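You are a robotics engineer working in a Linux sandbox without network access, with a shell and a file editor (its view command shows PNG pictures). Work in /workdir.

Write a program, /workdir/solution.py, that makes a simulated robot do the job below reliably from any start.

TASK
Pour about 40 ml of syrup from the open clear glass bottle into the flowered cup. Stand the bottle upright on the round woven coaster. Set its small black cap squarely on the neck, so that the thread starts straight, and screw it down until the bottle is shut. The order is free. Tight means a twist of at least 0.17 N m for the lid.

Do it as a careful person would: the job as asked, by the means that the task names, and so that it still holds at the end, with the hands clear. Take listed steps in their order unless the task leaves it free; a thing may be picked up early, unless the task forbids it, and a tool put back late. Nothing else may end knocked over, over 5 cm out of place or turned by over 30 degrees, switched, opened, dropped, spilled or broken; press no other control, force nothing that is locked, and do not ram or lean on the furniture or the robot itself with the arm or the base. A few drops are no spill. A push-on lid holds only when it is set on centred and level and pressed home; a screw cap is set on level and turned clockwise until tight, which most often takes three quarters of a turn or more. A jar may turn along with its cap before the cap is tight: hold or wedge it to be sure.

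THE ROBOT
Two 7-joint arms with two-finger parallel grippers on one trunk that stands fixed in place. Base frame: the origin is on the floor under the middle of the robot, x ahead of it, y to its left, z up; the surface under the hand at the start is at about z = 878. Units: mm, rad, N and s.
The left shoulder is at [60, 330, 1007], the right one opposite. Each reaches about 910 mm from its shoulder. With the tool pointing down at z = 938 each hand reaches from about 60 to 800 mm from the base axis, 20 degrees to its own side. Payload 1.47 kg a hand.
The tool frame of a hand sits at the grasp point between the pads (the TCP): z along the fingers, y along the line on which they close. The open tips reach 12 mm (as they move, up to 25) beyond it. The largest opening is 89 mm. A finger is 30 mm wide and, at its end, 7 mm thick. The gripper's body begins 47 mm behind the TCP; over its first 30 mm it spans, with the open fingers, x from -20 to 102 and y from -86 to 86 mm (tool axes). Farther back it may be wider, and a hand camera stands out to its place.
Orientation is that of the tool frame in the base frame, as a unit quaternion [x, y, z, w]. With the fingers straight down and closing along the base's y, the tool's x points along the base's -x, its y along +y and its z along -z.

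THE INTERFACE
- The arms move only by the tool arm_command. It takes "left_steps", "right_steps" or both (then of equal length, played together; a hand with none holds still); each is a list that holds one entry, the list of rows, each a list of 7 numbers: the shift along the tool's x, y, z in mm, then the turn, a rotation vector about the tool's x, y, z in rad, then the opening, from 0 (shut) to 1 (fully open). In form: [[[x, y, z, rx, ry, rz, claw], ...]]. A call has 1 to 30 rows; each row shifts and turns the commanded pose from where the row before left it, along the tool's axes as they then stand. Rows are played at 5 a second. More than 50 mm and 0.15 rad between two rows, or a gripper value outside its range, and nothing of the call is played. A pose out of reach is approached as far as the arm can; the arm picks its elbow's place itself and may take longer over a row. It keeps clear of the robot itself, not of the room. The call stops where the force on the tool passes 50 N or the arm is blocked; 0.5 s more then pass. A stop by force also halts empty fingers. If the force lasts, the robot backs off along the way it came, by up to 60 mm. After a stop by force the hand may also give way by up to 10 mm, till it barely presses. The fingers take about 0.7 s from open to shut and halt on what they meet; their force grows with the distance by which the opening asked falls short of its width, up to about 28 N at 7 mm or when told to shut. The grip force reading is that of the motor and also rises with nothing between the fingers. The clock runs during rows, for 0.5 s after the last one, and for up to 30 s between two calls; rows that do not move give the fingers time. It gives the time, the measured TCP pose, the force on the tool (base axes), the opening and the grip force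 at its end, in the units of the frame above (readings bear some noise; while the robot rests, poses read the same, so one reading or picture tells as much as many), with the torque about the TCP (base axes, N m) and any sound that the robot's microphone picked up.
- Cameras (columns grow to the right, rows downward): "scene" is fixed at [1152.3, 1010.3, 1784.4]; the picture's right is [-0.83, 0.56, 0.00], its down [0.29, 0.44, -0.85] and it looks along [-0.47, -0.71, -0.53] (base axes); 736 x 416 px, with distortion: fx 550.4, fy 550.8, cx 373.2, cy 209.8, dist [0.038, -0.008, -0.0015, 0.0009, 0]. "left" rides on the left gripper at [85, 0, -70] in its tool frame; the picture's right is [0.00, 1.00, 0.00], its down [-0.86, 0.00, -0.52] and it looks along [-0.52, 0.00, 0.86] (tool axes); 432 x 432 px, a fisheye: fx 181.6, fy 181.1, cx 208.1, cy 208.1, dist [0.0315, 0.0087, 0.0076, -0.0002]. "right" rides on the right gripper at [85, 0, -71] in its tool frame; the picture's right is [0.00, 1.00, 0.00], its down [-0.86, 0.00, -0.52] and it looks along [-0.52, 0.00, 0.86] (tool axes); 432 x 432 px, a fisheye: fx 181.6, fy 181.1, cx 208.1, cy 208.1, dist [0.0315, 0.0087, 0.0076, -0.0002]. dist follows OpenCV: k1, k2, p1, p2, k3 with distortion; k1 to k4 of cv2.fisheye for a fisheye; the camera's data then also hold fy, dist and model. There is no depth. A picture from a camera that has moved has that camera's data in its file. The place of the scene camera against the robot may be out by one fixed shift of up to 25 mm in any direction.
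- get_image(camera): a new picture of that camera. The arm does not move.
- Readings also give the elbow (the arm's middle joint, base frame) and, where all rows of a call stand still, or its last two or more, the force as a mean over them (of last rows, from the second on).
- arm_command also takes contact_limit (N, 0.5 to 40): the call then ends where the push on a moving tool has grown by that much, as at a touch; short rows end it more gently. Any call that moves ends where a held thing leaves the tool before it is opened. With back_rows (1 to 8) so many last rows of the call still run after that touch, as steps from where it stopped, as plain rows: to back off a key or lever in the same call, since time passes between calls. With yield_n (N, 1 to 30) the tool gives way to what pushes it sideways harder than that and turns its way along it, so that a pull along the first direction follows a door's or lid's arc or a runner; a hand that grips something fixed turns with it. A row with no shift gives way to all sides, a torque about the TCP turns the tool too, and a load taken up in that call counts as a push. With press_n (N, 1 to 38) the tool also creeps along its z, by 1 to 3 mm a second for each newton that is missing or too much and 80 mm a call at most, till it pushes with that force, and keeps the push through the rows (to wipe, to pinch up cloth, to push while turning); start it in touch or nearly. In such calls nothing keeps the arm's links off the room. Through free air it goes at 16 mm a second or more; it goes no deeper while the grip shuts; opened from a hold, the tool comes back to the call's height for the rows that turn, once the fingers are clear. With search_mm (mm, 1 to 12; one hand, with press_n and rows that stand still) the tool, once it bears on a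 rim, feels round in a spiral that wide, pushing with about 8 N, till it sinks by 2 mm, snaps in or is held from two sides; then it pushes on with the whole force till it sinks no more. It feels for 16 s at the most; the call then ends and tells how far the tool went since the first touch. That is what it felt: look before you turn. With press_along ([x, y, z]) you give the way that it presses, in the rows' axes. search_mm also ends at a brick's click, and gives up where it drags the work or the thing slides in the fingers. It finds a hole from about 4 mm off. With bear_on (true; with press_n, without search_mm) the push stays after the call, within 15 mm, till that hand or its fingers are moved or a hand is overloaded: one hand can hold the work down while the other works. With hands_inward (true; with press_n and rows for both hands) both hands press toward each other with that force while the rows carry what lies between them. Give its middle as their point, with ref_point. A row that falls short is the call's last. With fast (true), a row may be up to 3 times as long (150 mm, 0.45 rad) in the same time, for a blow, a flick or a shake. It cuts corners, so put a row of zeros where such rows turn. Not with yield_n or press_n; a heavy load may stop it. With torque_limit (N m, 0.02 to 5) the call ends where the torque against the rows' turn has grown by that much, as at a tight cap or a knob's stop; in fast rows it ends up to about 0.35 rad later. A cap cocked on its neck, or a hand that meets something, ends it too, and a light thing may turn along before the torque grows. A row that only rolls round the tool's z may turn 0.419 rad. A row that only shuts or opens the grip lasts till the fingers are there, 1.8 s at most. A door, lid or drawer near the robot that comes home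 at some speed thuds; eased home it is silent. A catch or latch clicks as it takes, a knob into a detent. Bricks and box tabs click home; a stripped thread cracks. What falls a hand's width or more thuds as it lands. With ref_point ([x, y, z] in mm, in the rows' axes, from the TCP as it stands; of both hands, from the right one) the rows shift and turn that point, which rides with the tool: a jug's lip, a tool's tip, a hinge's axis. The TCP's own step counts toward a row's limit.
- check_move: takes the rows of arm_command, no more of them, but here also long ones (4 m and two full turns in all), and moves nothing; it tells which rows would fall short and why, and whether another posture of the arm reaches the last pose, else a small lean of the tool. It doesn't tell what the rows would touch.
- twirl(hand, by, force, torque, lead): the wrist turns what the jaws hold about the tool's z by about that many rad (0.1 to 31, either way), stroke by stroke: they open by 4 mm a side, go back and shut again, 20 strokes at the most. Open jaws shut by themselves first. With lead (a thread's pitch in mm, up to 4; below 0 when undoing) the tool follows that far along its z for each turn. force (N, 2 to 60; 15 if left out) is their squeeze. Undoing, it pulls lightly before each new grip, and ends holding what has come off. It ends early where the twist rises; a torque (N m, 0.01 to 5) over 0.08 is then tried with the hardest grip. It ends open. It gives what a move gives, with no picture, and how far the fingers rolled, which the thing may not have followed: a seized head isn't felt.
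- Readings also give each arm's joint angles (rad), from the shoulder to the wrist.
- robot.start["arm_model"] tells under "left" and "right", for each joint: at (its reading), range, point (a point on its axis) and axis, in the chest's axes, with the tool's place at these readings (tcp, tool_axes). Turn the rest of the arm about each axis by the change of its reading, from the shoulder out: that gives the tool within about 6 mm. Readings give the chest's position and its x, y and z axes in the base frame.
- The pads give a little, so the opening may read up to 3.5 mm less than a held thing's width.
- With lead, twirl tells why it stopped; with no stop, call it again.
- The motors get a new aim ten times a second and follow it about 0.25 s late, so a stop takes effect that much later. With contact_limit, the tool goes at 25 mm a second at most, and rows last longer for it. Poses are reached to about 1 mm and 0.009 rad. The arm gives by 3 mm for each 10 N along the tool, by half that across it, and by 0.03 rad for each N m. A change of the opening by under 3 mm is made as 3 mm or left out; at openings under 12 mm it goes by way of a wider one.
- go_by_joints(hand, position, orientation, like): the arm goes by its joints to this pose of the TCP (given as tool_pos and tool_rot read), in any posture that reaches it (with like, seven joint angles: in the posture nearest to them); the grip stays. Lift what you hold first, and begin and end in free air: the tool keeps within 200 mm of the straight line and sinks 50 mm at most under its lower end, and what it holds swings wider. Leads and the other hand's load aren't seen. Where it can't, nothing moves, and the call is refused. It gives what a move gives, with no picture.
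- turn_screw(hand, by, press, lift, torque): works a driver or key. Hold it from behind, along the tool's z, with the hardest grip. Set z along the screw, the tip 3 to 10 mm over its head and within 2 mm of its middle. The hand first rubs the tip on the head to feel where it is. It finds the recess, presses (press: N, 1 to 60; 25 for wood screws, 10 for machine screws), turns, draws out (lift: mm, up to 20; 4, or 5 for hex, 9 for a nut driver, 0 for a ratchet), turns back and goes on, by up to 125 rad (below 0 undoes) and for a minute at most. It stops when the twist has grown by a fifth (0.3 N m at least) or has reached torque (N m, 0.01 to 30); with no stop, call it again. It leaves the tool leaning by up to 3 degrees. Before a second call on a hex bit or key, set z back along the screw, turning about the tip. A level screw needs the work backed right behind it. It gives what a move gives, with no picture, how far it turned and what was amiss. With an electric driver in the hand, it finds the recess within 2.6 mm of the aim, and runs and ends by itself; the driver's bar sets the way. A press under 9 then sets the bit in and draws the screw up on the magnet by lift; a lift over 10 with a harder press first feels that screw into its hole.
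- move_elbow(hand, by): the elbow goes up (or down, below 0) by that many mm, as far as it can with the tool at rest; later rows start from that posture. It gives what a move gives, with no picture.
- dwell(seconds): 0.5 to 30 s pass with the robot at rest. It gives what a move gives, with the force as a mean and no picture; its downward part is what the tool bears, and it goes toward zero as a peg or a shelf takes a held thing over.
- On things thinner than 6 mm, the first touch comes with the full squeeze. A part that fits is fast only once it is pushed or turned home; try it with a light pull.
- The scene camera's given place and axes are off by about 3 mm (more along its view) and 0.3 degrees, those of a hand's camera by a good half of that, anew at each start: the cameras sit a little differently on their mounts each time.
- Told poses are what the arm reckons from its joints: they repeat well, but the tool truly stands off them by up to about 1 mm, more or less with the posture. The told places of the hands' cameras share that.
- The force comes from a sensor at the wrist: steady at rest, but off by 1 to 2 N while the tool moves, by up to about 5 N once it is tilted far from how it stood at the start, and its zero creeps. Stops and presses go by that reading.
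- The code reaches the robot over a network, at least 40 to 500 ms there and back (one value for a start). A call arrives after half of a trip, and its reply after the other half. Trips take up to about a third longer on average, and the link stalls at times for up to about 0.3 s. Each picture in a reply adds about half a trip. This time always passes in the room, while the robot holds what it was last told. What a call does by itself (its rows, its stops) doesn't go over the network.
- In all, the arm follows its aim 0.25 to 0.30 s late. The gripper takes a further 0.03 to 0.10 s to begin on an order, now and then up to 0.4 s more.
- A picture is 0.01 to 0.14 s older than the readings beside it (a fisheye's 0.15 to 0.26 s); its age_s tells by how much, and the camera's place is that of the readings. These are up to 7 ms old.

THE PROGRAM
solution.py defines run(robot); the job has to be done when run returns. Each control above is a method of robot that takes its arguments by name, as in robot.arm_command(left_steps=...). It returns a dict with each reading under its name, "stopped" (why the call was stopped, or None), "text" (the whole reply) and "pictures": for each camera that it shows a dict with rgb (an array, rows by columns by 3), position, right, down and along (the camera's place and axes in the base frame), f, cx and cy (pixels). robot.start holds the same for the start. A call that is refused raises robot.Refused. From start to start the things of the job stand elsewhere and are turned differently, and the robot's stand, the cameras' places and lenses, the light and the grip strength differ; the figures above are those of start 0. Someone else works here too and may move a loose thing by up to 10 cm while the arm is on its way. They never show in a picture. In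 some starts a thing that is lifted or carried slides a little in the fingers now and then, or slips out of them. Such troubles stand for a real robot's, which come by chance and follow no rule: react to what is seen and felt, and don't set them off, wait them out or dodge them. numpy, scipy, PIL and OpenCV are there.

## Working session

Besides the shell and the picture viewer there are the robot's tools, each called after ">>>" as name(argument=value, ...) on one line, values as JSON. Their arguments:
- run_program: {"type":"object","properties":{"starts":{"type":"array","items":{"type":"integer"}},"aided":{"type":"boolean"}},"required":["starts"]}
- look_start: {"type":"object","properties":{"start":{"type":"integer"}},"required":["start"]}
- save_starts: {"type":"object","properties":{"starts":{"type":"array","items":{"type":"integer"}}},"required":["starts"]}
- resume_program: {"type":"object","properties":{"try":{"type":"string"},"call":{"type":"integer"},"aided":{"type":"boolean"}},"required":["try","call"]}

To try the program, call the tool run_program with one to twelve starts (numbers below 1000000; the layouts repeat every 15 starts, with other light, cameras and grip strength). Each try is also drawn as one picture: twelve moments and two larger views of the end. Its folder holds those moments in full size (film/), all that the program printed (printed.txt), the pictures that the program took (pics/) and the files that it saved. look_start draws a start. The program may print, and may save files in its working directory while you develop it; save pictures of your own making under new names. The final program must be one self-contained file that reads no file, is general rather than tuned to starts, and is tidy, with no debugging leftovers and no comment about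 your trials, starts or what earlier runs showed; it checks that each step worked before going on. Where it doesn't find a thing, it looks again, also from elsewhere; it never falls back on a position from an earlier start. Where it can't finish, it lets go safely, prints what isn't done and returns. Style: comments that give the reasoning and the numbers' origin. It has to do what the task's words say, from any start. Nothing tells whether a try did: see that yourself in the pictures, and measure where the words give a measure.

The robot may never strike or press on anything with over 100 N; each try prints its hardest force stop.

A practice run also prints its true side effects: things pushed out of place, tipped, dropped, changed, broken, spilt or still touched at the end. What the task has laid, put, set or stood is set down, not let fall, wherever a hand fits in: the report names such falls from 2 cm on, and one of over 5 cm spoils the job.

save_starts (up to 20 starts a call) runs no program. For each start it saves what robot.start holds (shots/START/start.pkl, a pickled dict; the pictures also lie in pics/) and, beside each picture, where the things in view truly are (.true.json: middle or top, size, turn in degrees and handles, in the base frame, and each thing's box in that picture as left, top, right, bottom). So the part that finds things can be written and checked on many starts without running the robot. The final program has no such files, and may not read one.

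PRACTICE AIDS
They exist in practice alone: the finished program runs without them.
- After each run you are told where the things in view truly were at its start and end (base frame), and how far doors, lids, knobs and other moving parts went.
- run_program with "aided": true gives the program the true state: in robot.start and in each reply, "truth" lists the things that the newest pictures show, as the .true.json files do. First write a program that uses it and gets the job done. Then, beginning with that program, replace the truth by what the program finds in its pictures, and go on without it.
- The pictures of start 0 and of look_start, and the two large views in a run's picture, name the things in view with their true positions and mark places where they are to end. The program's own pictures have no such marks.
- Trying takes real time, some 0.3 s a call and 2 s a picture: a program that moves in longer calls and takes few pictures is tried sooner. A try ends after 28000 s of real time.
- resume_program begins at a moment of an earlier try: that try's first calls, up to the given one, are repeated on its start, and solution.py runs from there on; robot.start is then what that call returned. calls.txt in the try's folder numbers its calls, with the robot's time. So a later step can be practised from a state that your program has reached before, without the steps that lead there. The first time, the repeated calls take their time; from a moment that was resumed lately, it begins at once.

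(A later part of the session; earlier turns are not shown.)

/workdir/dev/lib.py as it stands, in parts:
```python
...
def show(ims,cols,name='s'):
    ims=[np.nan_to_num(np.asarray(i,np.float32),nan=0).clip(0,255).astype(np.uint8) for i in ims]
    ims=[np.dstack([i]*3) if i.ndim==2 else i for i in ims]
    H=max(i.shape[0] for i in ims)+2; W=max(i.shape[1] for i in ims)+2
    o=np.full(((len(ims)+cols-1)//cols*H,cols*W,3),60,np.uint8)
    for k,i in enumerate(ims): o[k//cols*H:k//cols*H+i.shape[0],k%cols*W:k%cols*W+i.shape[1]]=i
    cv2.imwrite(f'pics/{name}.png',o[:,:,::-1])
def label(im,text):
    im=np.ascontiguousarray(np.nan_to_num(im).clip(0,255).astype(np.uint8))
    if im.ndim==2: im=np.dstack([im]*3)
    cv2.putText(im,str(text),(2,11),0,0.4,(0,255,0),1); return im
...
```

>>> run_program(starts=[3013,3014,3015,41237,52814,63391,74968,85545,96122,107699,118276,129853])

```text
start 3013: the program ran to its end; ended at 317 s after 180 calls; force stops 0; side effects: none; picture: runs/038_start3013/film.png
truly, at the start (base frame, mm): syrup bottle middle [681.0, -244.0, 971.0], turned 3.0 degrees; floral cup middle [575.0, 231.0, 914.0], turned -121.0 degrees; woven coaster middle [411.0, -164.0, 883.0], turned 100.0 degrees; lid middle [580.0, -150.0, 891.0], turned -90.0 degrees
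truly, at the end (base frame, mm): syrup bottle middle [409.0, -169.0, 977.0], turned -36.0 degrees; floral cup middle [575.0, 231.0, 914.0], turned -121.0 degrees; woven coaster middle [411.0, -164.0, 883.0], turned 100.0 degrees; lid middle [409.0, -169.0, 1061.0], turned 8.0 degrees
truly, parts that move: salt mill top turns from 0 (shut) to 360 (open) degrees: 0 at the start, 0 to 0 on the way, 0 at the end
0.0 ml poured, 114.1 ml left.
36.9 ml poured, 77.2 ml left.
39.4 ml poured, 74.7 ml left.
The cap is tight after 241 degrees.
Done.

start 3014: the program ran to its end; ended at 397 s after 189 calls; force stops 0; side effects: none; picture: runs/038_start3014/film.png
truly, at the start (base frame, mm): syrup bottle middle [766.0, 144.0, 971.0], turned 75.0 degrees; floral cup middle [643.0, 332.0, 914.0], turned 123.0 degrees; woven coaster middle [461.0, 115.0, 883.0], turned -45.0 degrees; lid middle [580.0, -100.0, 891.0], turned -90.0 degrees
truly, at the end (base frame, mm): syrup bottle middle [462.0, 115.0, 977.0], turned 52.0 degrees; floral cup middle [643.0, 332.0, 914.0], turned 123.0 degrees; woven coaster middle [461.0, 115.0, 883.0], turned -45.0 degrees; lid middle [462.0, 115.0, 1061.0], turned 114.0 degrees
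truly, parts that move: salt mill top turns from 0 (shut) to 360 (open) degrees: 0 at the start, 0 to 0 on the way, 0 at the end; turntable turns from 0 (shut) to 360 (open) degrees: 0 at the start, 0 to 0 on the way, 0 at the end
0.0 ml poured, 95.9 ml left.
38.4 ml poured, 57.5 ml left.
The cap is tight after 211 degrees.
Done.

start 3015: the program ran to its end; ended at 463 s after 218 calls; force stops 0; side effects: none; picture: runs/038_start3015/film.png
truly, at the start (base frame, mm): syrup bottle middle [902.0, 121.0, 971.0], turned -55.0 degrees; floral cup middle [458.0, 348.0, 914.0], turned 83.0 degrees; woven coaster middle [361.0, -11.0, 883.0], turned 139.0 degrees; lid middle [530.0, 0.0, 891.0], turned -90.0 degrees
truly, at the end (base frame, mm): syrup bottle middle [358.0, -22.0, 977.0], turned -73.0 degrees; floral cup middle [458.0, 348.0, 914.0], turned 83.0 degrees; woven coaster middle [361.0, -11.0, 883.0], turned 139.0 degrees; lid middle [358.0, -22.0, 1061.0], turned 6.0 degrees
truly, parts that move: salt mill top turns from 0 (shut) to 360 (open) degrees: 0 at the start, 0 to 0 on the way, 0 at the end; turntable turns from 0 (shut) to 360 (open) degrees: 0 at the start, 0 to 0 on the way, 0 at the end
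0.0 ml poured, 87.4 ml left.
33.4 ml poured, 54.0 ml left.
38.0 ml poured, 49.4 ml left.
The cap is tight after 229 degrees.
Done.

start 41237: the program ran to its end; ended at 491 s after 209 calls; force stops 0; side effects: none; picture: runs/038_start41237/film.png
truly, at the start (base frame, mm): syrup bottle middle [856.0, -224.0, 971.0], turned -128.0 degrees; floral cup middle [665.0, 177.0, 914.0], turned 126.0 degrees; woven coaster middle [467.0, -85.0, 883.0], turned 22.0 degrees
truly, at the end (base frame, mm): syrup bottle middle [472.0, -87.0, 977.0], turned 154.0 degrees; floral cup middle [665.0, 177.0, 914.0], turned 126.0 degrees; woven coaster middle [467.0, -85.0, 883.0], turned 22.0 degrees; lid middle [472.0, -87.0, 1061.0], turned 35.0 degrees
truly, parts that move: salt mill top turns from 0 (shut) to 360 (open) degrees: 0 at the start, 0 to 0 on the way, 0 at the end; turntable turns from 0 (shut) to 360 (open) degrees: 0 at the start, 0 to 0 on the way, 0 at the end
0.0 ml poured, 106.6 ml left.
33.0 ml poured, 73.6 ml left.
38.5 ml poured, 68.2 ml left.
The cap is tight after 253 degrees.
Done.

start 52814: the program ran to its end; ended at 484 s after 210 calls; force stops 0; side effects: none; picture: runs/038_start52814/film.png
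truly, at the start (base frame, mm): syrup bottle middle [766.0, 144.0, 971.0], turned 75.0 degrees; floral cup middle [643.0, 332.0, 914.0], turned 123.0 degrees; woven coaster middle [461.0, 115.0, 883.0], turned -45.0 degrees; lid middle [580.0, -100.0, 891.0], turned -90.0 degrees
truly, at the end (base frame, mm): syrup bottle middle [467.0, 115.0, 977.0], turned 49.0 degrees; floral cup middle [643.0, 332.0, 914.0], turned 123.0 degrees; woven coaster middle [461.0, 115.0, 883.0], turned -45.0 degrees; lid middle [468.0, 115.0, 1061.0], turned 109.0 degrees
truly, parts that move: salt mill top turns from 0 (shut) to 360 (open) degrees: 0 at the start, 0 to 0 on the way, 0 at the end; turntable turns from 0 (shut) to 360 (open) degrees: 0 at the start, 0 to 0 on the way, 0 at the end
0.0 ml poured, 95.1 ml left.
33.7 ml poured, 61.4 ml left.
38.8 ml poured, 56.3 ml left.
The cap is tight after 210 degrees.
Done.

start 63391: the program ran to its end; ended at 335 s after 176 calls; force stops 0; side effects: none; picture: runs/038_start63391/film.png
truly, at the start (base frame, mm): syrup bottle middle [497.0, -187.0, 971.0], turned -42.0 degrees; floral cup middle [685.0, -104.0, 914.0], turned 57.0 degrees; woven coaster middle [415.0, 110.0, 883.0], turned -76.0 degrees; lid middle [580.0, -200.0, 891.0], turned -90.0 degrees
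truly, at the end (base frame, mm): syrup bottle middle [422.0, 110.0, 977.0], turned -21.0 degrees; floral cup middle [685.0, -104.0, 914.0], turned 57.0 degrees; woven coaster middle [415.0, 110.0, 883.0], turned -76.0 degrees; lid middle [422.0, 110.0, 1061.0], turned 56.0 degrees
truly, parts that move: salt mill top turns from 0 (shut) to 360 (open) degrees: 0 at the start, 0 to 0 on the way, 0 at the end
0.0 ml poured, 101.3 ml left.
33.8 ml poured, 67.4 ml left.
37.9 ml poured, 63.4 ml left.
The cap is tight after 242 degrees.
Done.

start 74968: the program ran to its end; ended at 384 s after 217 calls; force stops 0; side effects: none; picture: runs/038_start74968/film.png
truly, at the start (base frame, mm): syrup bottle middle [681.0, -244.0, 971.0], turned 3.0 degrees; floral cup middle [575.0, 231.0, 914.0], turned -121.0 degrees; woven coaster middle [411.0, -164.0, 883.0], turned 100.0 degrees; lid middle [580.0, -150.0, 891.0], turned -90.0 degrees
truly, at the end (base frame, mm): syrup bottle middle [411.0, -172.0, 977.0], turned -36.0 degrees; floral cup middle [575.0, 231.0, 914.0], turned -121.0 degrees; woven coaster middle [411.0, -164.0, 883.0], turned 100.0 degrees; lid middle [411.0, -172.0, 1061.0], turned 10.0 degrees
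truly, parts that move: salt mill top turns from 0 (shut) to 360 (open) degrees: 0 at the start, 0 to 0 on the way, 0 at the end
The bottle slid 25 mm in the fingers.
The bottle slid 27 mm in the fingers.
0.0 ml poured, 118.5 ml left.
36.2 ml poured, 82.3 ml left.
39.3 ml poured, 79.2 ml left.
The cap is tight after 260 degrees.
Done.

start 85545: the program ran to its end; ended at 447 s after 219 calls; force stops 0; side effects: none; picture: runs/038_start85545/film.png
truly, at the start (base frame, mm): syrup bottle middle [902.0, 121.0, 971.0], turned -55.0 degrees; floral cup middle [458.0, 348.0, 914.0], turned 83.0 degrees; woven coaster middle [361.0, -11.0, 883.0], turned 139.0 degrees; lid middle [530.0, 0.0, 891.0], turned -90.0 degrees
truly, at the end (base frame, mm): syrup bottle middle [362.0, -12.0, 977.0], turned -76.0 degrees; floral cup middle [458.0, 348.0, 914.0], turned 83.0 degrees; woven coaster middle [361.0, -11.0, 883.0], turned 139.0 degrees; lid middle [362.0, -12.0, 1061.0], turned 5.0 degrees
truly, parts that move: salt mill top turns from 0 (shut) to 360 (open) degrees: 0 at the start, 0 to 0 on the way, 0 at the end; turntable turns from 0 (shut) to 360 (open) degrees: 0 at the start, 0 to 0 on the way, 0 at the end
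0.0 ml poured, 116.9 ml left.
35.1 ml poured, 81.8 ml left.
40.9 ml poured, 76.0 ml left.
The cap is tight after 229 degrees.
Done.

start 96122: the program ran to its end; ended at 454 s after 269 calls; force stops 0; side effects: none; picture: runs/038_start96122/film.png
truly, at the start (base frame, mm): syrup bottle middle [856.0, -224.0, 971.0], turned -128.0 degrees; floral cup middle [665.0, 177.0, 914.0], turned 126.0 degrees; woven coaster middle [467.0, -85.0, 883.0], turned 22.0 degrees; lid middle [630.0, -200.0, 891.0], turned -90.0 degrees
truly, at the end (base frame, mm): syrup bottle middle [462.0, -66.0, 977.0], turned 160.0 degrees; floral cup middle [665.0, 177.0, 914.0], turned 126.0 degrees; woven coaster middle [469.0, -72.0, 883.0], turned 20.0 degrees; lid middle [462.0, -66.0, 1061.0], turned 40.0 degrees
truly, parts that move: salt mill top turns from 0 (shut) to 360 (open) degrees: 0 at the start, 0 to 0 on the way, 0 at the end; turntable turns from 0 (shut) to 360 (open) degrees: 0 at the start, 0 to 0 on the way, 0 at the end
0.0 ml poured, 89.5 ml left.
The bottle slid 25 mm in the fingers.
32.1 ml poured, 57.4 ml left.
38.5 ml poured, 51.0 ml left.
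The cap is tight after 252 degrees.
Setback: the bottle is not on the coaster.
The bottle slid 19 mm in the fingers.
Done.

start 107699: the program ran to its end; ended at 417 s after 215 calls; force stops 0; side effects: none; picture: runs/038_start107699/film.png
truly, at the start (base frame, mm): syrup bottle middle [766.0, 144.0, 971.0], turned 75.0 degrees; floral cup middle [643.0, 332.0, 914.0], turned 123.0 degrees; woven coaster middle [461.0, 115.0, 883.0], turned -45.0 degrees
truly, at the end (base frame, mm): syrup bottle middle [465.0, 109.0, 977.0], turned 49.0 degrees; floral cup middle [643.0, 332.0, 914.0], turned 123.0 degrees; woven coaster middle [461.0, 115.0, 883.0], turned -45.0 degrees; lid middle [465.0, 109.0, 1061.0], turned 109.0 degrees
truly, parts that move: salt mill top turns from 0 (shut) to 360 (open) degrees: 0 at the start, 0 to 0 on the way, 0 at the end; turntable turns from 0 (shut) to 360 (open) degrees: 0 at the start, 0 to 0 on the way, 0 at the end
0.0 ml poured, 100.1 ml left.
34.9 ml poured, 65.3 ml left.
38.8 ml poured, 61.4 ml left.
The cap is tight after 219 degrees.
Done.

start 118276: the program ran to its end; ended at 348 s after 192 calls; force stops 0; side effects: none; picture: runs/038_start118276/film.png
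truly, at the start (base frame, mm): syrup bottle middle [497.0, -187.0, 971.0], turned -42.0 degrees; floral cup middle [685.0, -104.0, 914.0], turned 57.0 degrees; woven coaster middle [415.0, 110.0, 883.0], turned -76.0 degrees; lid middle [580.0, -200.0, 891.0], turned -90.0 degrees
truly, at the end (base frame, mm): syrup bottle middle [419.0, 112.0, 977.0], turned 64.0 degrees; floral cup middle [685.0, -104.0, 914.0], turned 57.0 degrees; woven coaster middle [415.0, 110.0, 883.0], turned -76.0 degrees; lid middle [419.0, 112.0, 1061.0], turned 159.0 degrees
truly, parts that move: salt mill top turns from 0 (shut) to 360 (open) degrees: 0 at the start, 0 to 0 on the way, 0 at the end
0.0 ml poured, 91.2 ml left.
31.6 ml poured, 59.6 ml left.
37.9 ml poured, 53.3 ml left.
The cap is tight after 220 degrees.
Done.

start 129853: the program ran to its end; ended at 351 s after 192 calls; force stops 0; side effects: none; picture: runs/038_start129853/film.png
truly, at the start (base frame, mm): syrup bottle middle [681.0, -244.0, 971.0], turned 3.0 degrees; floral cup middle [575.0, 231.0, 914.0], turned -121.0 degrees; woven coaster middle [411.0, -164.0, 883.0], turned 100.0 degrees; lid middle [580.0, -150.0, 891.0], turned -90.0 degrees
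truly, at the end (base frame, mm): syrup bottle middle [413.0, -168.0, 977.0], turned -35.0 degrees; floral cup middle [575.0, 231.0, 914.0], turned -121.0 degrees; woven coaster middle [411.0, -164.0, 883.0], turned 100.0 degrees; lid middle [413.0, -168.0, 1061.0], turned 5.0 degrees
truly, parts that move: salt mill top turns from 0 (shut) to 360 (open) degrees: 0 at the start, 0 to 0 on the way, 0 at the end
The bottle slid 20 mm in the fingers.
0.0 ml poured, 90.6 ml left.
31.5 ml poured, 59.1 ml left.
37.7 ml poured, 52.9 ml left.
The cap is tight after 230 degrees.
Done.
```

```bash
cd /workdir; ls runs/038_start96122/pics/*.png | tail -18 | xargs -n1 basename | tr '\n' ' '; tail -95 runs/038_start96122/calls.txt | cut -c1-100 | paste - - - ; cat > /tmp/v.py <<'EOF'
exec(open('/workdir/dev/lib.py').read())
fs=sorted(glob.glob(sys.argv[1]+'/pics/*.png'))[int(sys.argv[2]):][:int(sys.argv[3])]
show([label(cv2.imread(f)[:,:,::-1],f.split('/')[-1]) for f in fs],4)
EOF
cp /tmp/v.py dev/v.py; python3 dev/v.py runs/038_start96122 -14 12
```

```text
199_right.png 207_right.png 215_right.png 218_right.png 234_right.png 240_left.png 244_left.png 249_left.png 257_right.png 262_right.png 266_right.png 274_left.png 277_left.png 283_left.png 289_left.png 297_left.png 300_left.png 305_left.png 175 290.1 s arm_command	176 294.2 s arm_command	177 295.2 s arm_command
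178 297.0 s arm_command	179 298.4 s arm_command	180 299.4 s dwell
181 299.5 s get_image	182 302.6 s arm_command	183 303.6 s dwell
184 303.7 s get_image	185 304.8 s arm_command	186 308.2 s arm_command
187 309.8 s arm_command	188 313.3 s arm_command	189 314.3 s arm_command
190 315.1 s arm_command	191 349.7 s twirl	192 350.7 s arm_command
193 351.9 s arm_command	194 353.0 s arm_command	195 354.3 s check_move
196 357.0 s arm_command	197 358.1 s dwell	198 358.2 s get_image
199 358.4 s check_move	200 360.4 s arm_command	201 360.8 s check_move
202 362.2 s arm_command	203 363.3 s dwell	204 363.3 s get_image
205 369.0 s arm_command	206 370.1 s dwell	207 370.1 s get_image
208 372.0 s arm_command	209 373.2 s arm_command	210 374.8 s arm_command
211 375.9 s dwell	212 375.9 s get_image	213 378.2 s arm_command
214 382.6 s go_by_joints	215 382.6 s check_move	216 383.4 s arm_command
217 384.8 s check_move	218 387.3 s arm_command	219 388.4 s dwell
220 388.4 s get_image	221 389.9 s check_move	222 391.5 s arm_command
223 392.6 s dwell	224 392.6 s get_image	225 394.6 s check_move
226 396.3 s arm_command	227 397.3 s dwell	228 397.4 s get_image
229 399.2 s check_move	230 402.0 s arm_command	231 407.7 s go_by_joints
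232 407.7 s check_move	233 409.6 s arm_command	234 410.6 s dwell
235 410.7 s get_image	236 412.9 s arm_command	237 414.0 s dwell
238 414.0 s get_image	239 416.3 s arm_command	240 418.1 s arm_command
241 418.5 s check_move	242 419.6 s arm_command	243 420.7 s dwell
244 420.8 s get_image	245 422.0 s arm_command	246 423.3 s arm_command
247 424.7 s arm_command	248 425.5 s arm_command	249 426.6 s dwell
250 426.6 s get_image	251 429.1 s arm_command	252 430.0 s arm_command
253 431.8 s arm_command	254 433.0 s arm_command	255 433.8 s arm_command
256 434.9 s dwell	257 434.9 s get_image	258 436.8 s arm_command
259 437.8 s dwell	260 437.9 s get_image	261 442.1 s arm_command
262 443.3 s arm_command	263 444.9 s arm_command	264 446.0 s dwell
265 446.0 s get_image	266 448.6 s arm_command	267 453.4 s go_by_joints
268 453.5 s check_move	269 454.3 s arm_command	
```

View /workdir/pics/s.png

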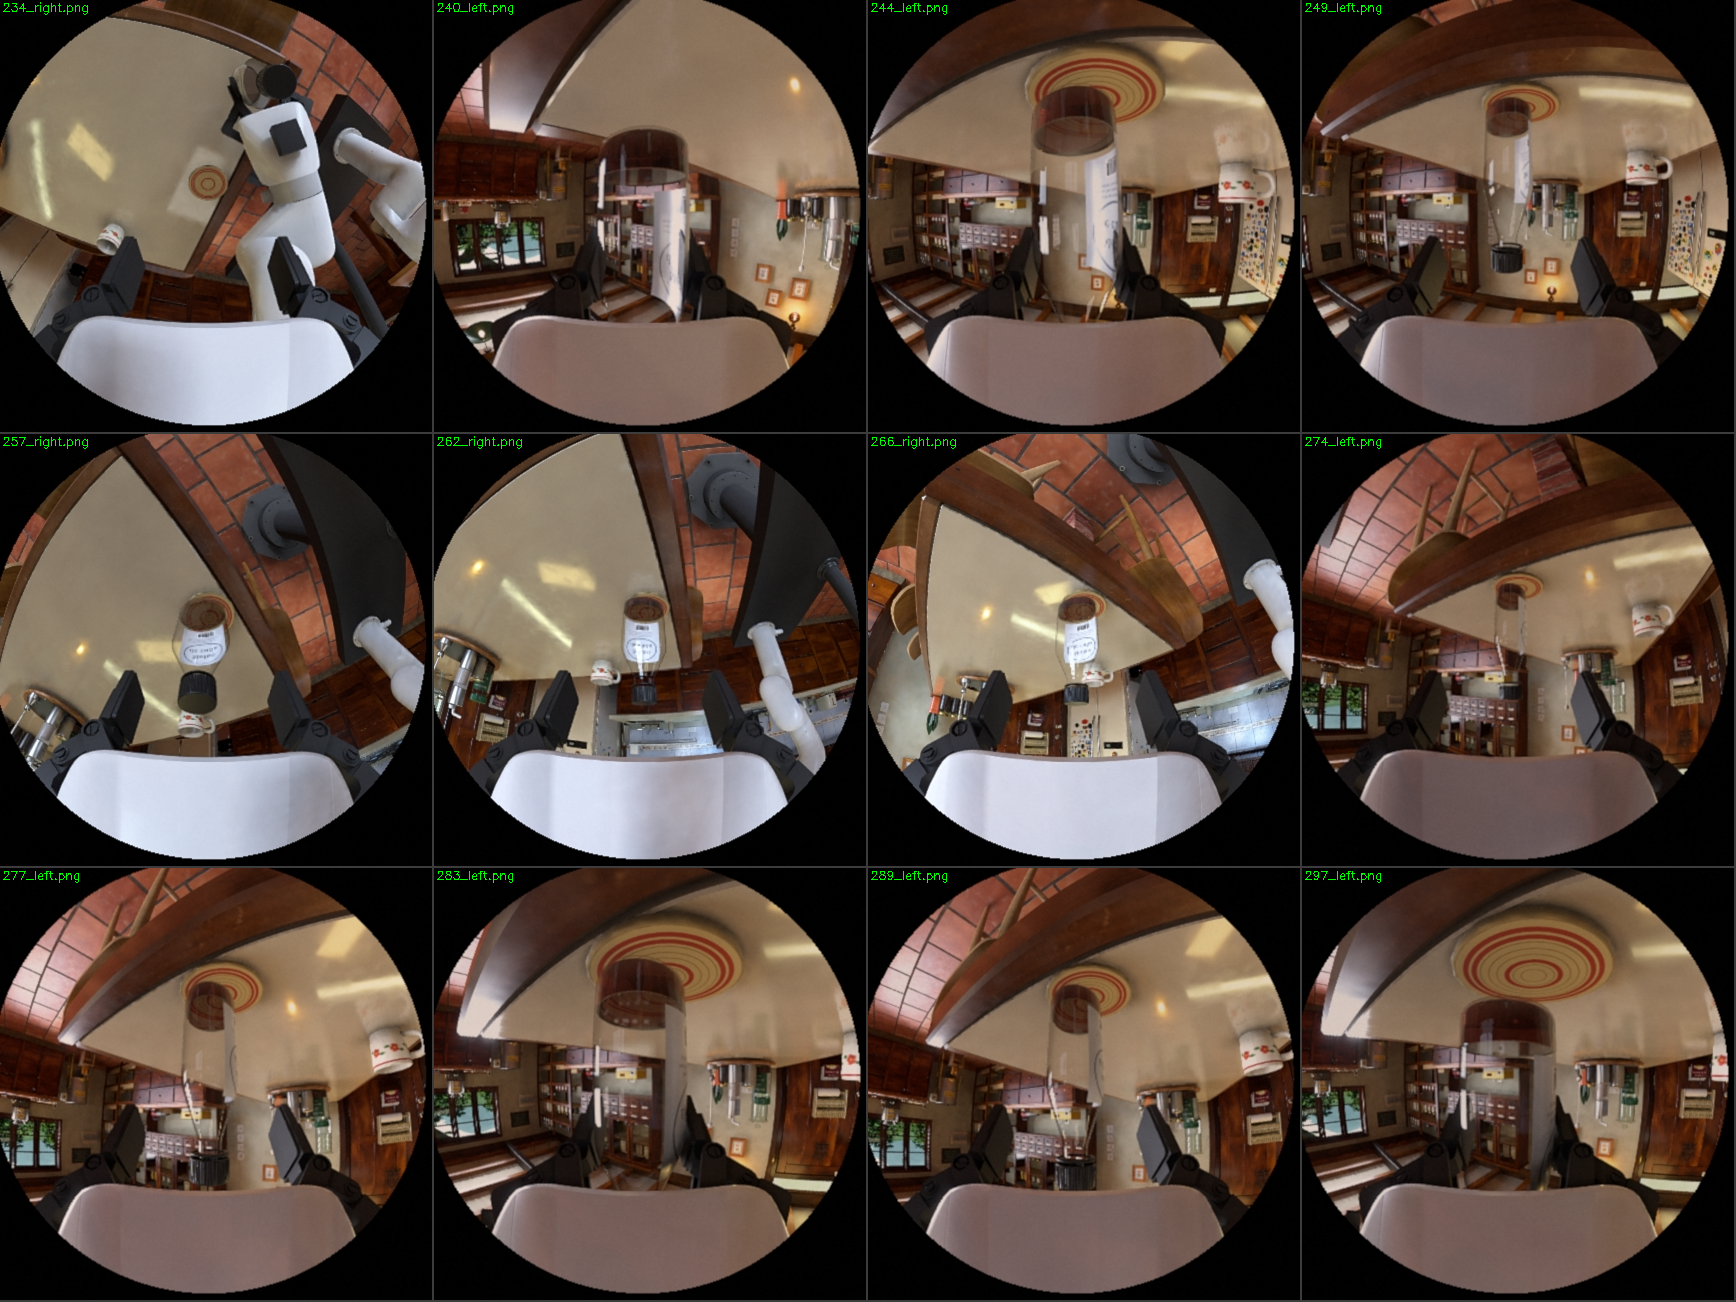

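```bash
cd /workdir; cat src/45_level.py src/50_ways.py; grep -n "self.carry(\|\.lift()" src/*.py; sed -n 1,95p dev/fake.py | cut -c1-220
```

```text
def syrup_edge(view, arc, direction, shifts):
    """How far along `direction` an arc must shift to lie on the syrup's edge.

    Glare or the label spoil only a part of the arc, and no part counts for more than
    the others. The middle of the peak places the edge to a fraction of a pixel."""
    arcs = arc + shifts[:, None, None] * direction
    inside, outside = (view.sample(side).mean(axis=2) for side in sides(view, arcs, 0))
    steps = np.nan_to_num(outside - inside)
    fit = graded(steps, 1.5 * max(steps.mean(axis=1).max(), 1))
    best = fit.argmax()
    weights = np.maximum(fit - 0.7 * fit[best], 1e-9) * (np.abs(shifts - shifts[best]) < 3)
    return np.average(shifts, weights=weights)


def near_arc(view, foot, yaw):
    """The part of the syrup's oval that faces the camera, from the bottle's axis."""
    axes = np.diag([SYRUP_A, SYRUP_B, 1.0]) @ turn(-yaw * UP)
    return spokes(azimuth_of(np.linalg.solve(axes.T, view.lens - foot)) + np.linspace(-0.9, 0.9, 37)) @ axes


def read_level(view, foot, yaw):
    """The ml in a standing bottle that is seen end on and from above.

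    The syrup's near bottom edge tells how far away it is, its far top edge how deep."""
    arc, floor, ahead = near_arc(view, foot, yaw), foot + SYRUP_FLOOR * UP, heading(azimuth_of(foot - view.lens))
    farther = syrup_edge(view, floor + arc, ahead, np.arange(-8, 8, 0.2))
    return ML_PER_MM * syrup_edge(view, floor + farther * ahead - arc, UP, np.arange(4, 60, 0.2))


def read_sag(view):
    """How far the upright bottle has slid down in the hand whose camera this is."""
    p, R = view.tool_pose
    floor = p + R @ HELD_FOOT + SYRUP_FLOOR * UP
    arc = near_arc(view, floor, azimuth_of(R @ HELD_AXES[:, 0]))
    return syrup_edge(view, floor + arc, -UP, np.arange(-12, CARRY_H + 8, 0.25))


# ============================================== ways with the bottle and the cap

# Where the bottle is to be brought, and the poses that must be possible from there.
# For pouring, `side` is 1 where the cup lies to the left of the fingers, else -1.
Goal = namedtuple("Goal", "foot azimuth then cost side", defaults=(0,))


def held(foot, azimuth, height):
    """The hand with the upright bottle `height` over the table."""
    return (*side_grip(at(foot, TABLE + height), azimuth), LOADED)


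def before(foot, azimuth, back, higher):
    """A pose short of the grip, pitched more so that the camera sees the syrup against the table."""
    p, R = side_grip(foot, azimuth)
    return p - back * R[:, 2] + higher * UP, tool_axes(azimuth, rad(45)), CLOSE if back < 150 else FREE


# (back, higher) for looking at the bottle. FAR clears one that was moved by 10 cm. From
# the others the syrup is seen at over 25 degrees, where it mirrors no window.
FAR, NEAR, GAUGING = (200, 0), (60, 35), ((60, 62), (60, 48), (60, 35))


def approach(foot, azimuth):
    """From high up to the grip."""
    p, R, _ = before(foot, azimuth, *FAR)
    return [(at(p, SAFE_Z), R, FREE), (p, R, FREE), before(foot, azimuth, *NEAR), (*side_grip(foot, azimuth), CLOSE)]


def retreat(foot, azimuth):
    """From the grip on the standing bottle back and up."""
    p, R = side_grip(foot, azimuth)
    back = p - BACK_OFF * R[:, 2]
    return [(p, R, LOADED), (back, R, CLOSE), (back + 120 * UP, R, CLOSE)]


def carries(shoulder, table, posts, foot, azimuth, to_foot, to_azimuth):
    """Ways (poses, cost) for the upright bottle: straight or round one corner.

    They stay low over the table, where a bottle that slips out is left standing, and end
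    15 mm higher, so that one that has slid down still clears the coaster. At the corner
    the fingers slant from the arm's line as they do, on average, at the two ends."""
    slant = (wrap(azimuth - azimuth_of(foot - shoulder)) + wrap(to_azimuth - azimuth_of(to_foot - shoulder))) / 2
    balls = np.vstack([HAND_BALLS, BOTTLE_BALLS])
    offsets = (balls[:, :3] - HELD_FOOT) @ HELD_AXES + CARRY_H * UP

    def rate(corners):
        """The corners, the azimuth at each, and the costs of the way's length and of its narrowest gap."""
        turns = np.arctan2(*(corners - shoulder)[:, 1::-1].T) + slant
        length, gap, shares = 0, 25.0, np.linspace(0, 1, 12)[:, None, None]
        for end, end_turn in ((foot, azimuth), (to_foot, to_azimuth)):
            places, turning = corners + shares * (end - corners), turns + shares[..., 0] * wrap(end_turn - turns)
            centres = places.reshape(-1, 1, 3) + offsets @ turn(-turning.reshape(-1, 1) * UP)
            gaps = gap_to_posts(centres, balls[:, 3], posts).reshape(len(shares), -1)
            length, gap = length + np.linalg.norm(end - corners, axis=1), np.minimum(gap, gaps[:-1].min(axis=0))
        return corners, turns, length / 700, np.where(gap > 2, 3 * (1 - gap / 25) ** 2, np.inf)

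    corners, turns, far, tight = rate(((foot + to_foot) / 2)[None])
    if tight[0] > 0.3:
        corners = grid((table.near, table.tray[0]), (table.right, table.left), 30, TABLE).reshape(-1, 3)
        corners, turns, far, tight = rate(corners[table.margin(corners) > 45])
    for _ in range(3):
        best = np.argmin(far + tight)
        if tight[best] < np.inf:
            yield [held(foot, azimuth, CARRY_H), held(corners[best], turns[best], CARRY_H),
                   held(to_foot, to_azimuth, CARRY_H + 15)], far[best]
        tight[np.linalg.norm(corners - corners[best], axis=1) < 120] = np.inf


def pour_pose(cup, azimuth, side, tilt):
    """The bottle rolled sideways by `tilt` degrees toward the cup.

    It begins beside the cup and low, where the table catches it if it slides. Then the
    gripper (86 mm wide each way) climbs past the handle, and the lip comes over the
    cup's middle, as the slow stream falls plumb, and down to 27 mm over the rim."""
    toward = heading(azimuth + side * np.pi / 2)
    R = turn(np.cross(UP, toward) * rad(tilt)) @ tool_axes(azimuth, GRIP_PITCH)
    lip = R @ (HELD_FOOT + HELD_AXES @ [0, side * NECK_R, BOTTLE_H])
    aside = np.interp(tilt, (0, 60, 85), (POUR_OFFSET, POUR_OFFSET, lip @ toward))
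    height = np.interp(tilt, (0, 40, DRY_TILT, 85, 93), (GRIP_H + CARRY_H, GRIP_H + CARRY_H, 150, 150, 122))
    place = cup - aside * toward - GRIP_SHORT * heading(azimuth)
    return at(place, TABLE + max(height, CUP_H + 27 - lip[2])), R, LOADED


def pour_path(cup, goal, start, end):
    """The poses from one tilt to another."""
    return [pour_pose(cup, goal.azimuth, goal.side, tilt)
            for tilt in np.linspace(start, end, 2 + int(abs(end - start) // 15))]


def pulse_tilts(left, amount):
    """The tilt in each row of a pulse that pours about `amount` of the `left` ml.

    The tilt follows the falling level, which keeps the stream even, so the number of
    rows sets the amount. The way out is twice as quick as the way in."""
    rows = int(np.clip(round(amount / ML_PER_ROW), 1, 10))
    running = np.interp(left - ML_PER_ROW * np.arange(rows), *BRINK) + PAST_BRINK
    way_in, way_out = np.arange(running[0], DRY_TILT, -2.5)[:0:-1], np.arange(running[-1] - 5, DRY_TILT, -5)
    return [*way_in, *running, *way_out, DRY_TILT]


def cap_grip(azimuth, pitch):
    """Tool axes for gripping the cap, and the middle of its rim as seen from the TCP.

    The cap's axis passes 7 mm behind the ends of the fingers, whose lowest corner
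    (they are 30 mm wide) stays TIP_GAP over the table."""
    R = tool_axes(azimuth, pitch)
    return R, (TIP - 7) * R[:, 2] - (TIP_GAP + 7 * np.sin(pitch) + 15 * abs(np.cos(pitch))) * UP


def down_to_cap(shoulder, place, azimuth, pitch):
    """From high up to the grip.

    High up the wrist (230 mm behind the TCP) reaches only 470 mm out with ease, so it draws in there."""
    R, rim = cap_grip(azimuth, pitch)
    p = place - rim
    inward = -heading(azimuth_of(p - shoulder)) * max(apart(p - 230 * R[:, 2], shoulder) - 470, 0)
    return [(at(p + inward * 1.5, SAFE_Z), R, FREE), (p + CAP_HOVER * UP, R, FREE), (p, R, FREE)]


def down_with_cap(place, azimuth, pitch):
    """From just over a spot down to it, and up again without the cap."""
    R, rim = cap_grip(azimuth, pitch)
    return [(place - rim + height * UP, R, FREE) for height in (CAP_CARRY_H, 0, CAP_HOVER)]


def cap_moves(opening):
    """Moves that help a cap whose open end points along `opening` to stand upright.

    Pitching the hand from 60 to 150 degrees, or back, gives the cap a quarter turn and
    keeps camera and wrist off the table. A move is (azimuth and pitch at the pick, pitch
    at the put, azimuth at the put from where the open end shall then point, cost)."""
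    around, low, high = rad(np.arange(0, 360, 30)), rad(60), rad(150)
    if opening[2] < -0.5:
        return [(a, pitch, pitch, flip, 0) for a, pitch, flip in product(around, (low, np.pi / 2), (0, np.pi))]
    if opening[2] > 0.5:
        return [(a, low, high, 0, 0) for a in around] + [(a, high, low, np.pi, 0) for a in around]
    a = azimuth_of(opening)
    turns = [move for flip in (0, np.pi) for move in ((a, low, high, flip, 0), (a + np.pi, high, low, flip, 0))]
    # At worst it is only taken to a better place, gripped across or by its two ends.
    return turns + [(a + flip, pitch, pitch, flip, 8) for flip, pitch in product(around[::3], rad((60, 90, 120)))]
src/60_job.py:182:            self.carry([held(self.foot(), body.azimuth(hand), CARRY_H)])
src/60_job.py:194:            self.lift()
src/60_job.py:225:                self.carry(body.begin(body.plans(hand, routes, False)).about)
src/60_job.py:291:            self.carry(body.begin(body.plans(hand, routes, False)).about)
src/60_job.py:309:            self.carry(way)
src/60_job.py:361:        self.lift()
exec(open('/workdir/dev/lib.py').read())
CAPS={2:(630,-200),5:(530,-100),11:(630,-300),14:(580,-150)}
class Refused(Exception): pass
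class Fake:
    Refused=Refused
    def __init__(s,i,seed=0):
        st,V,T=shot(i); s.table=find_table(V); s.start=st; b=body_of(st); s.arms=b.arms
        s.q={h:b.joints(h) for h in HANDS}; s.w={h:89. for h in HANDS}; s.t=0; s.pics=0; s.calls=0
        s.P={n:at(t['centre'],TABLE) for n,t in T.items()}; s.yaw=rad(T['bottle']['yaw'])
        if 'cap' not in s.P: s.P['cap']=at(CAPS[i%15],TABLE)
        rng=np.random.default_rng(seed*100+i); s.moved=None
        if 0<seed<100:
            for _ in range(200):
                n=rng.choice(list(s.P)); n=[n,n,n,'cap','cap','cup','cup','coaster','coaster','bottle'][seed//10]; p=s.P[n]+heading(rng.uniform(0,7))*rng.uniform(50,100)
                if s.table.margin(p)>45 and all(apart(p,s.P[m])>100 for m in s.P if m!=n) and min(apart(p,a.shoulder) for a in s.arms.values())<{'cap':640}.get(n,875):
                    s.P[n]=p; s.moved=n; break
            s.yaw+=rng.uniform(-1.5,1.5)
        s.hold=None; s.grasps=0; s.caph=None; s.opening=-UP; s.drop=seed>=100; s.rng=rng; s.capn=0; s.on=False
    def pose(s,h):
        p,R,_,_=s.arms[h].forward(s.q[h][None]); return p[0],R[0]
    def reply(s,**k):
        s.calls+=1; d=dict(stopped=None,text='',time=s.t)
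        for h in HANDS:
            p,R=s.pose(h); d[h+'_tool_pos']=p; d[h+'_tool_rot']=Rotation.from_matrix(R).as_quat(); d[h+'_joint angles']=s.q[h]; d[h+'_grip_width']=s.w[h]
        d.update(k); return d
    def follow(s,h,rows):
        p,R=s.pose(h); q=s.q[h][None]; ok=True
        for r in rows:
            p1=p+R@r[:3]; R1=R@turn(r[3:6])
            for pp,RR in in_steps((p,R),[(p1,R1)],30,0.12):
                q,re=s.arms[h].solve(pp,RR,q,10,0.02); ok&=bool(re[0])
            p,R=p1,R1
        return q[0],ok
    def check_move(s,**k):
        h='left' if 'left_steps' in k else 'right'
        return dict(text='ok' if s.follow(h,k[h+'_steps'][0])[1] else 'would fall short')
    def arm_command(s,contact_limit=None,press_n=None,**k):
        h='left' if 'left_steps' in k else 'right'; rows=k[h+'_steps'][0]; s.t+=len(rows)*.2+.5; stop=None
        p,R=s.pose(h)
        if contact_limit and contact_limit<9:
            z=TABLE+GRIP_H if s.hold and s.hold[0]==h else (TABLE-cap_grip(0,np.arccos(-R[2,0]))[1][2]-3.5 if p[2]<1000 else TABLE+183+26-16*(contact_limit>5))
            rows=[[*(R.T@(UP*(z-p[2]))),0,0,0,rows[0][6]]]; stop='touch'
        if press_n: rows=[[*(R.T@(UP*-26)),0,0,0,rows[0][6]]]
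        s.q[h],ok=s.follow(h,rows); p,R=s.pose(h); claw=rows[-1][6]*89
        if s.hold and s.hold[0]==h:
            s.P['bottle']=at(p+R@HELD_FOOT,TABLE); s.yaw=azimuth_of(R[:,1])+s.hold[1]
            if claw>0: s.hold=None; s.w[h]=claw
        elif s.caph and s.caph[0]==h:
            if s.drop and p[2]>1000:
                s.drop=False; s.caph=None; s.w[h]=0.; stop='left the tool'; rng=s.rng
                while True:
                    c=at(p*.5+s.P['cap']*.5,TABLE)+heading(rng.uniform(0,7))*rng.uniform(0,250)
                    if s.table.margin(c)>20 and all(apart(c,s.P[m])>62 for m in s.P if m!='cap'): break
                s.P['cap']=c; s.opening=[-UP,UP,heading(rng.uniform(0,7)),heading(rng.uniform(0,7)),heading(rng.uniform(0,7))][rng.integers(5)]; s.moved=(c[:2].round().tolist(),s.opening.round(1).tolist(),int(apart(c,s.P
            elif claw>0:
                s.opening=R@s.caph[1]; s.P['cap']=at(p+16*R[:,2],TABLE); s.caph=None; s.w[h]=claw
        elif claw==0 and s.w[h]>36:
            if apart(p+R@HELD_FOOT,s.P['bottle'])<10 and p[2]<1000:
                s.hold=(h,s.yaw-azimuth_of(R[:,1])); s.w[h]=2*np.hypot(37.5*np.cos(s.hold[1]),26*np.sin(s.hold[1])); s.grasps+=1; s.ws=getattr(s,'ws',[])+[(h[0],int(s.w[h]))]
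            else: s.w[h]=35.3 if abs(s.opening@R[:,1])<.7 else 21.5; s.cappitch=getattr(s,'cappitch','')+' %s%.0f'%(h[0],np.degrees(np.arccos(-R[2,0]))); s.caph=(h,R.T@s.opening)
        elif claw>0: s.w[h]=claw
        return s.reply(stopped=stop)
    def go_by_joints(s,hand,position,orientation,like):
        q,ok=s.arms[hand].solve(np.array(position),Rotation.from_quat(orientation).as_matrix(),np.array([like]),20,0.02)
        if not ok[0]: raise Refused()
        s.q[hand]=q[0]; s.t+=6; return s.reply()
    def dwell(s,seconds): s.t+=seconds; return s.reply()
    def twirl(s,**k): s.t+=35; return s.reply(stopped='torque',**{'fingers rolled':4.5})
def picture(b,hand,whole=False):
    v=Dummy(); p,R=v.tool_pose=b.pose(hand); v.lens=p+R@LENS; v.shows=lambda p:True; v.steepness=lambda p:View.steepness(v,p); F.pics+=1; F.t+=1; return v
Body.picture=picture
find_table_real=find_table
import traceback
_init=Setback.__init__
def _i(self,msg):
    st=[f.name for f in traceback.extract_stack() if f.filename.startswith('src/')][2:]
    _init(self,'>'.join(st[:4])+':'+msg[:25]); TR.append('>'.join(x[:9] for x in st[:5]))
Setback.__init__=_i; TR=[]
def run_one(i,seed):
    global F,find_table,search,fit_bottle,read_level,read_sag,locate_neck,locate_held_cap,cap_opening,print
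    find_table=find_table_real; F=Fake(i,seed); find_table=lambda v:F.table
    search=lambda v,t,n,k,e=None,in_vain=():(np.array([*F.P[n],F.yaw,30.]),.2)
    fit_bottle=lambda v,p:np.array([*F.P['bottle'],F.yaw,30.]); locate_held_cap=lambda v,r:r; cap_opening=lambda v,g:F.opening
    lv=iter([110]*3+[90]*3+[70]*90); read_level=lambda *a:next(lv)
    read_sag=lambda v:0.; locate_neck=lambda v,p:F.P['bottle'].copy()
    msgs=[]; import builtins; print=lambda *a:msgs.append(' '.join(map(str,a))); t=time.time()
    try: run(F)
    except Setback as e: msgs.append('GIVEUP '+str(e))
    print=builtins.print
    print(i,seed,F.moved,'cpu %.0f sim %.0f pics %d'%(time.time()-t,F.t,F.pics),len(getattr(F,'ws',[])),getattr(F,'cappitch',0),list(dict.fromkeys(TR)),[m for m in msgs if 'Error' in m][:1] or '',msgs[-1],flush=True); TR
if __name__=='__main__':
    for seed in eval(sys.argv[2]):
        for i in eval(sys.argv[1]): run_one(i,seed)
```

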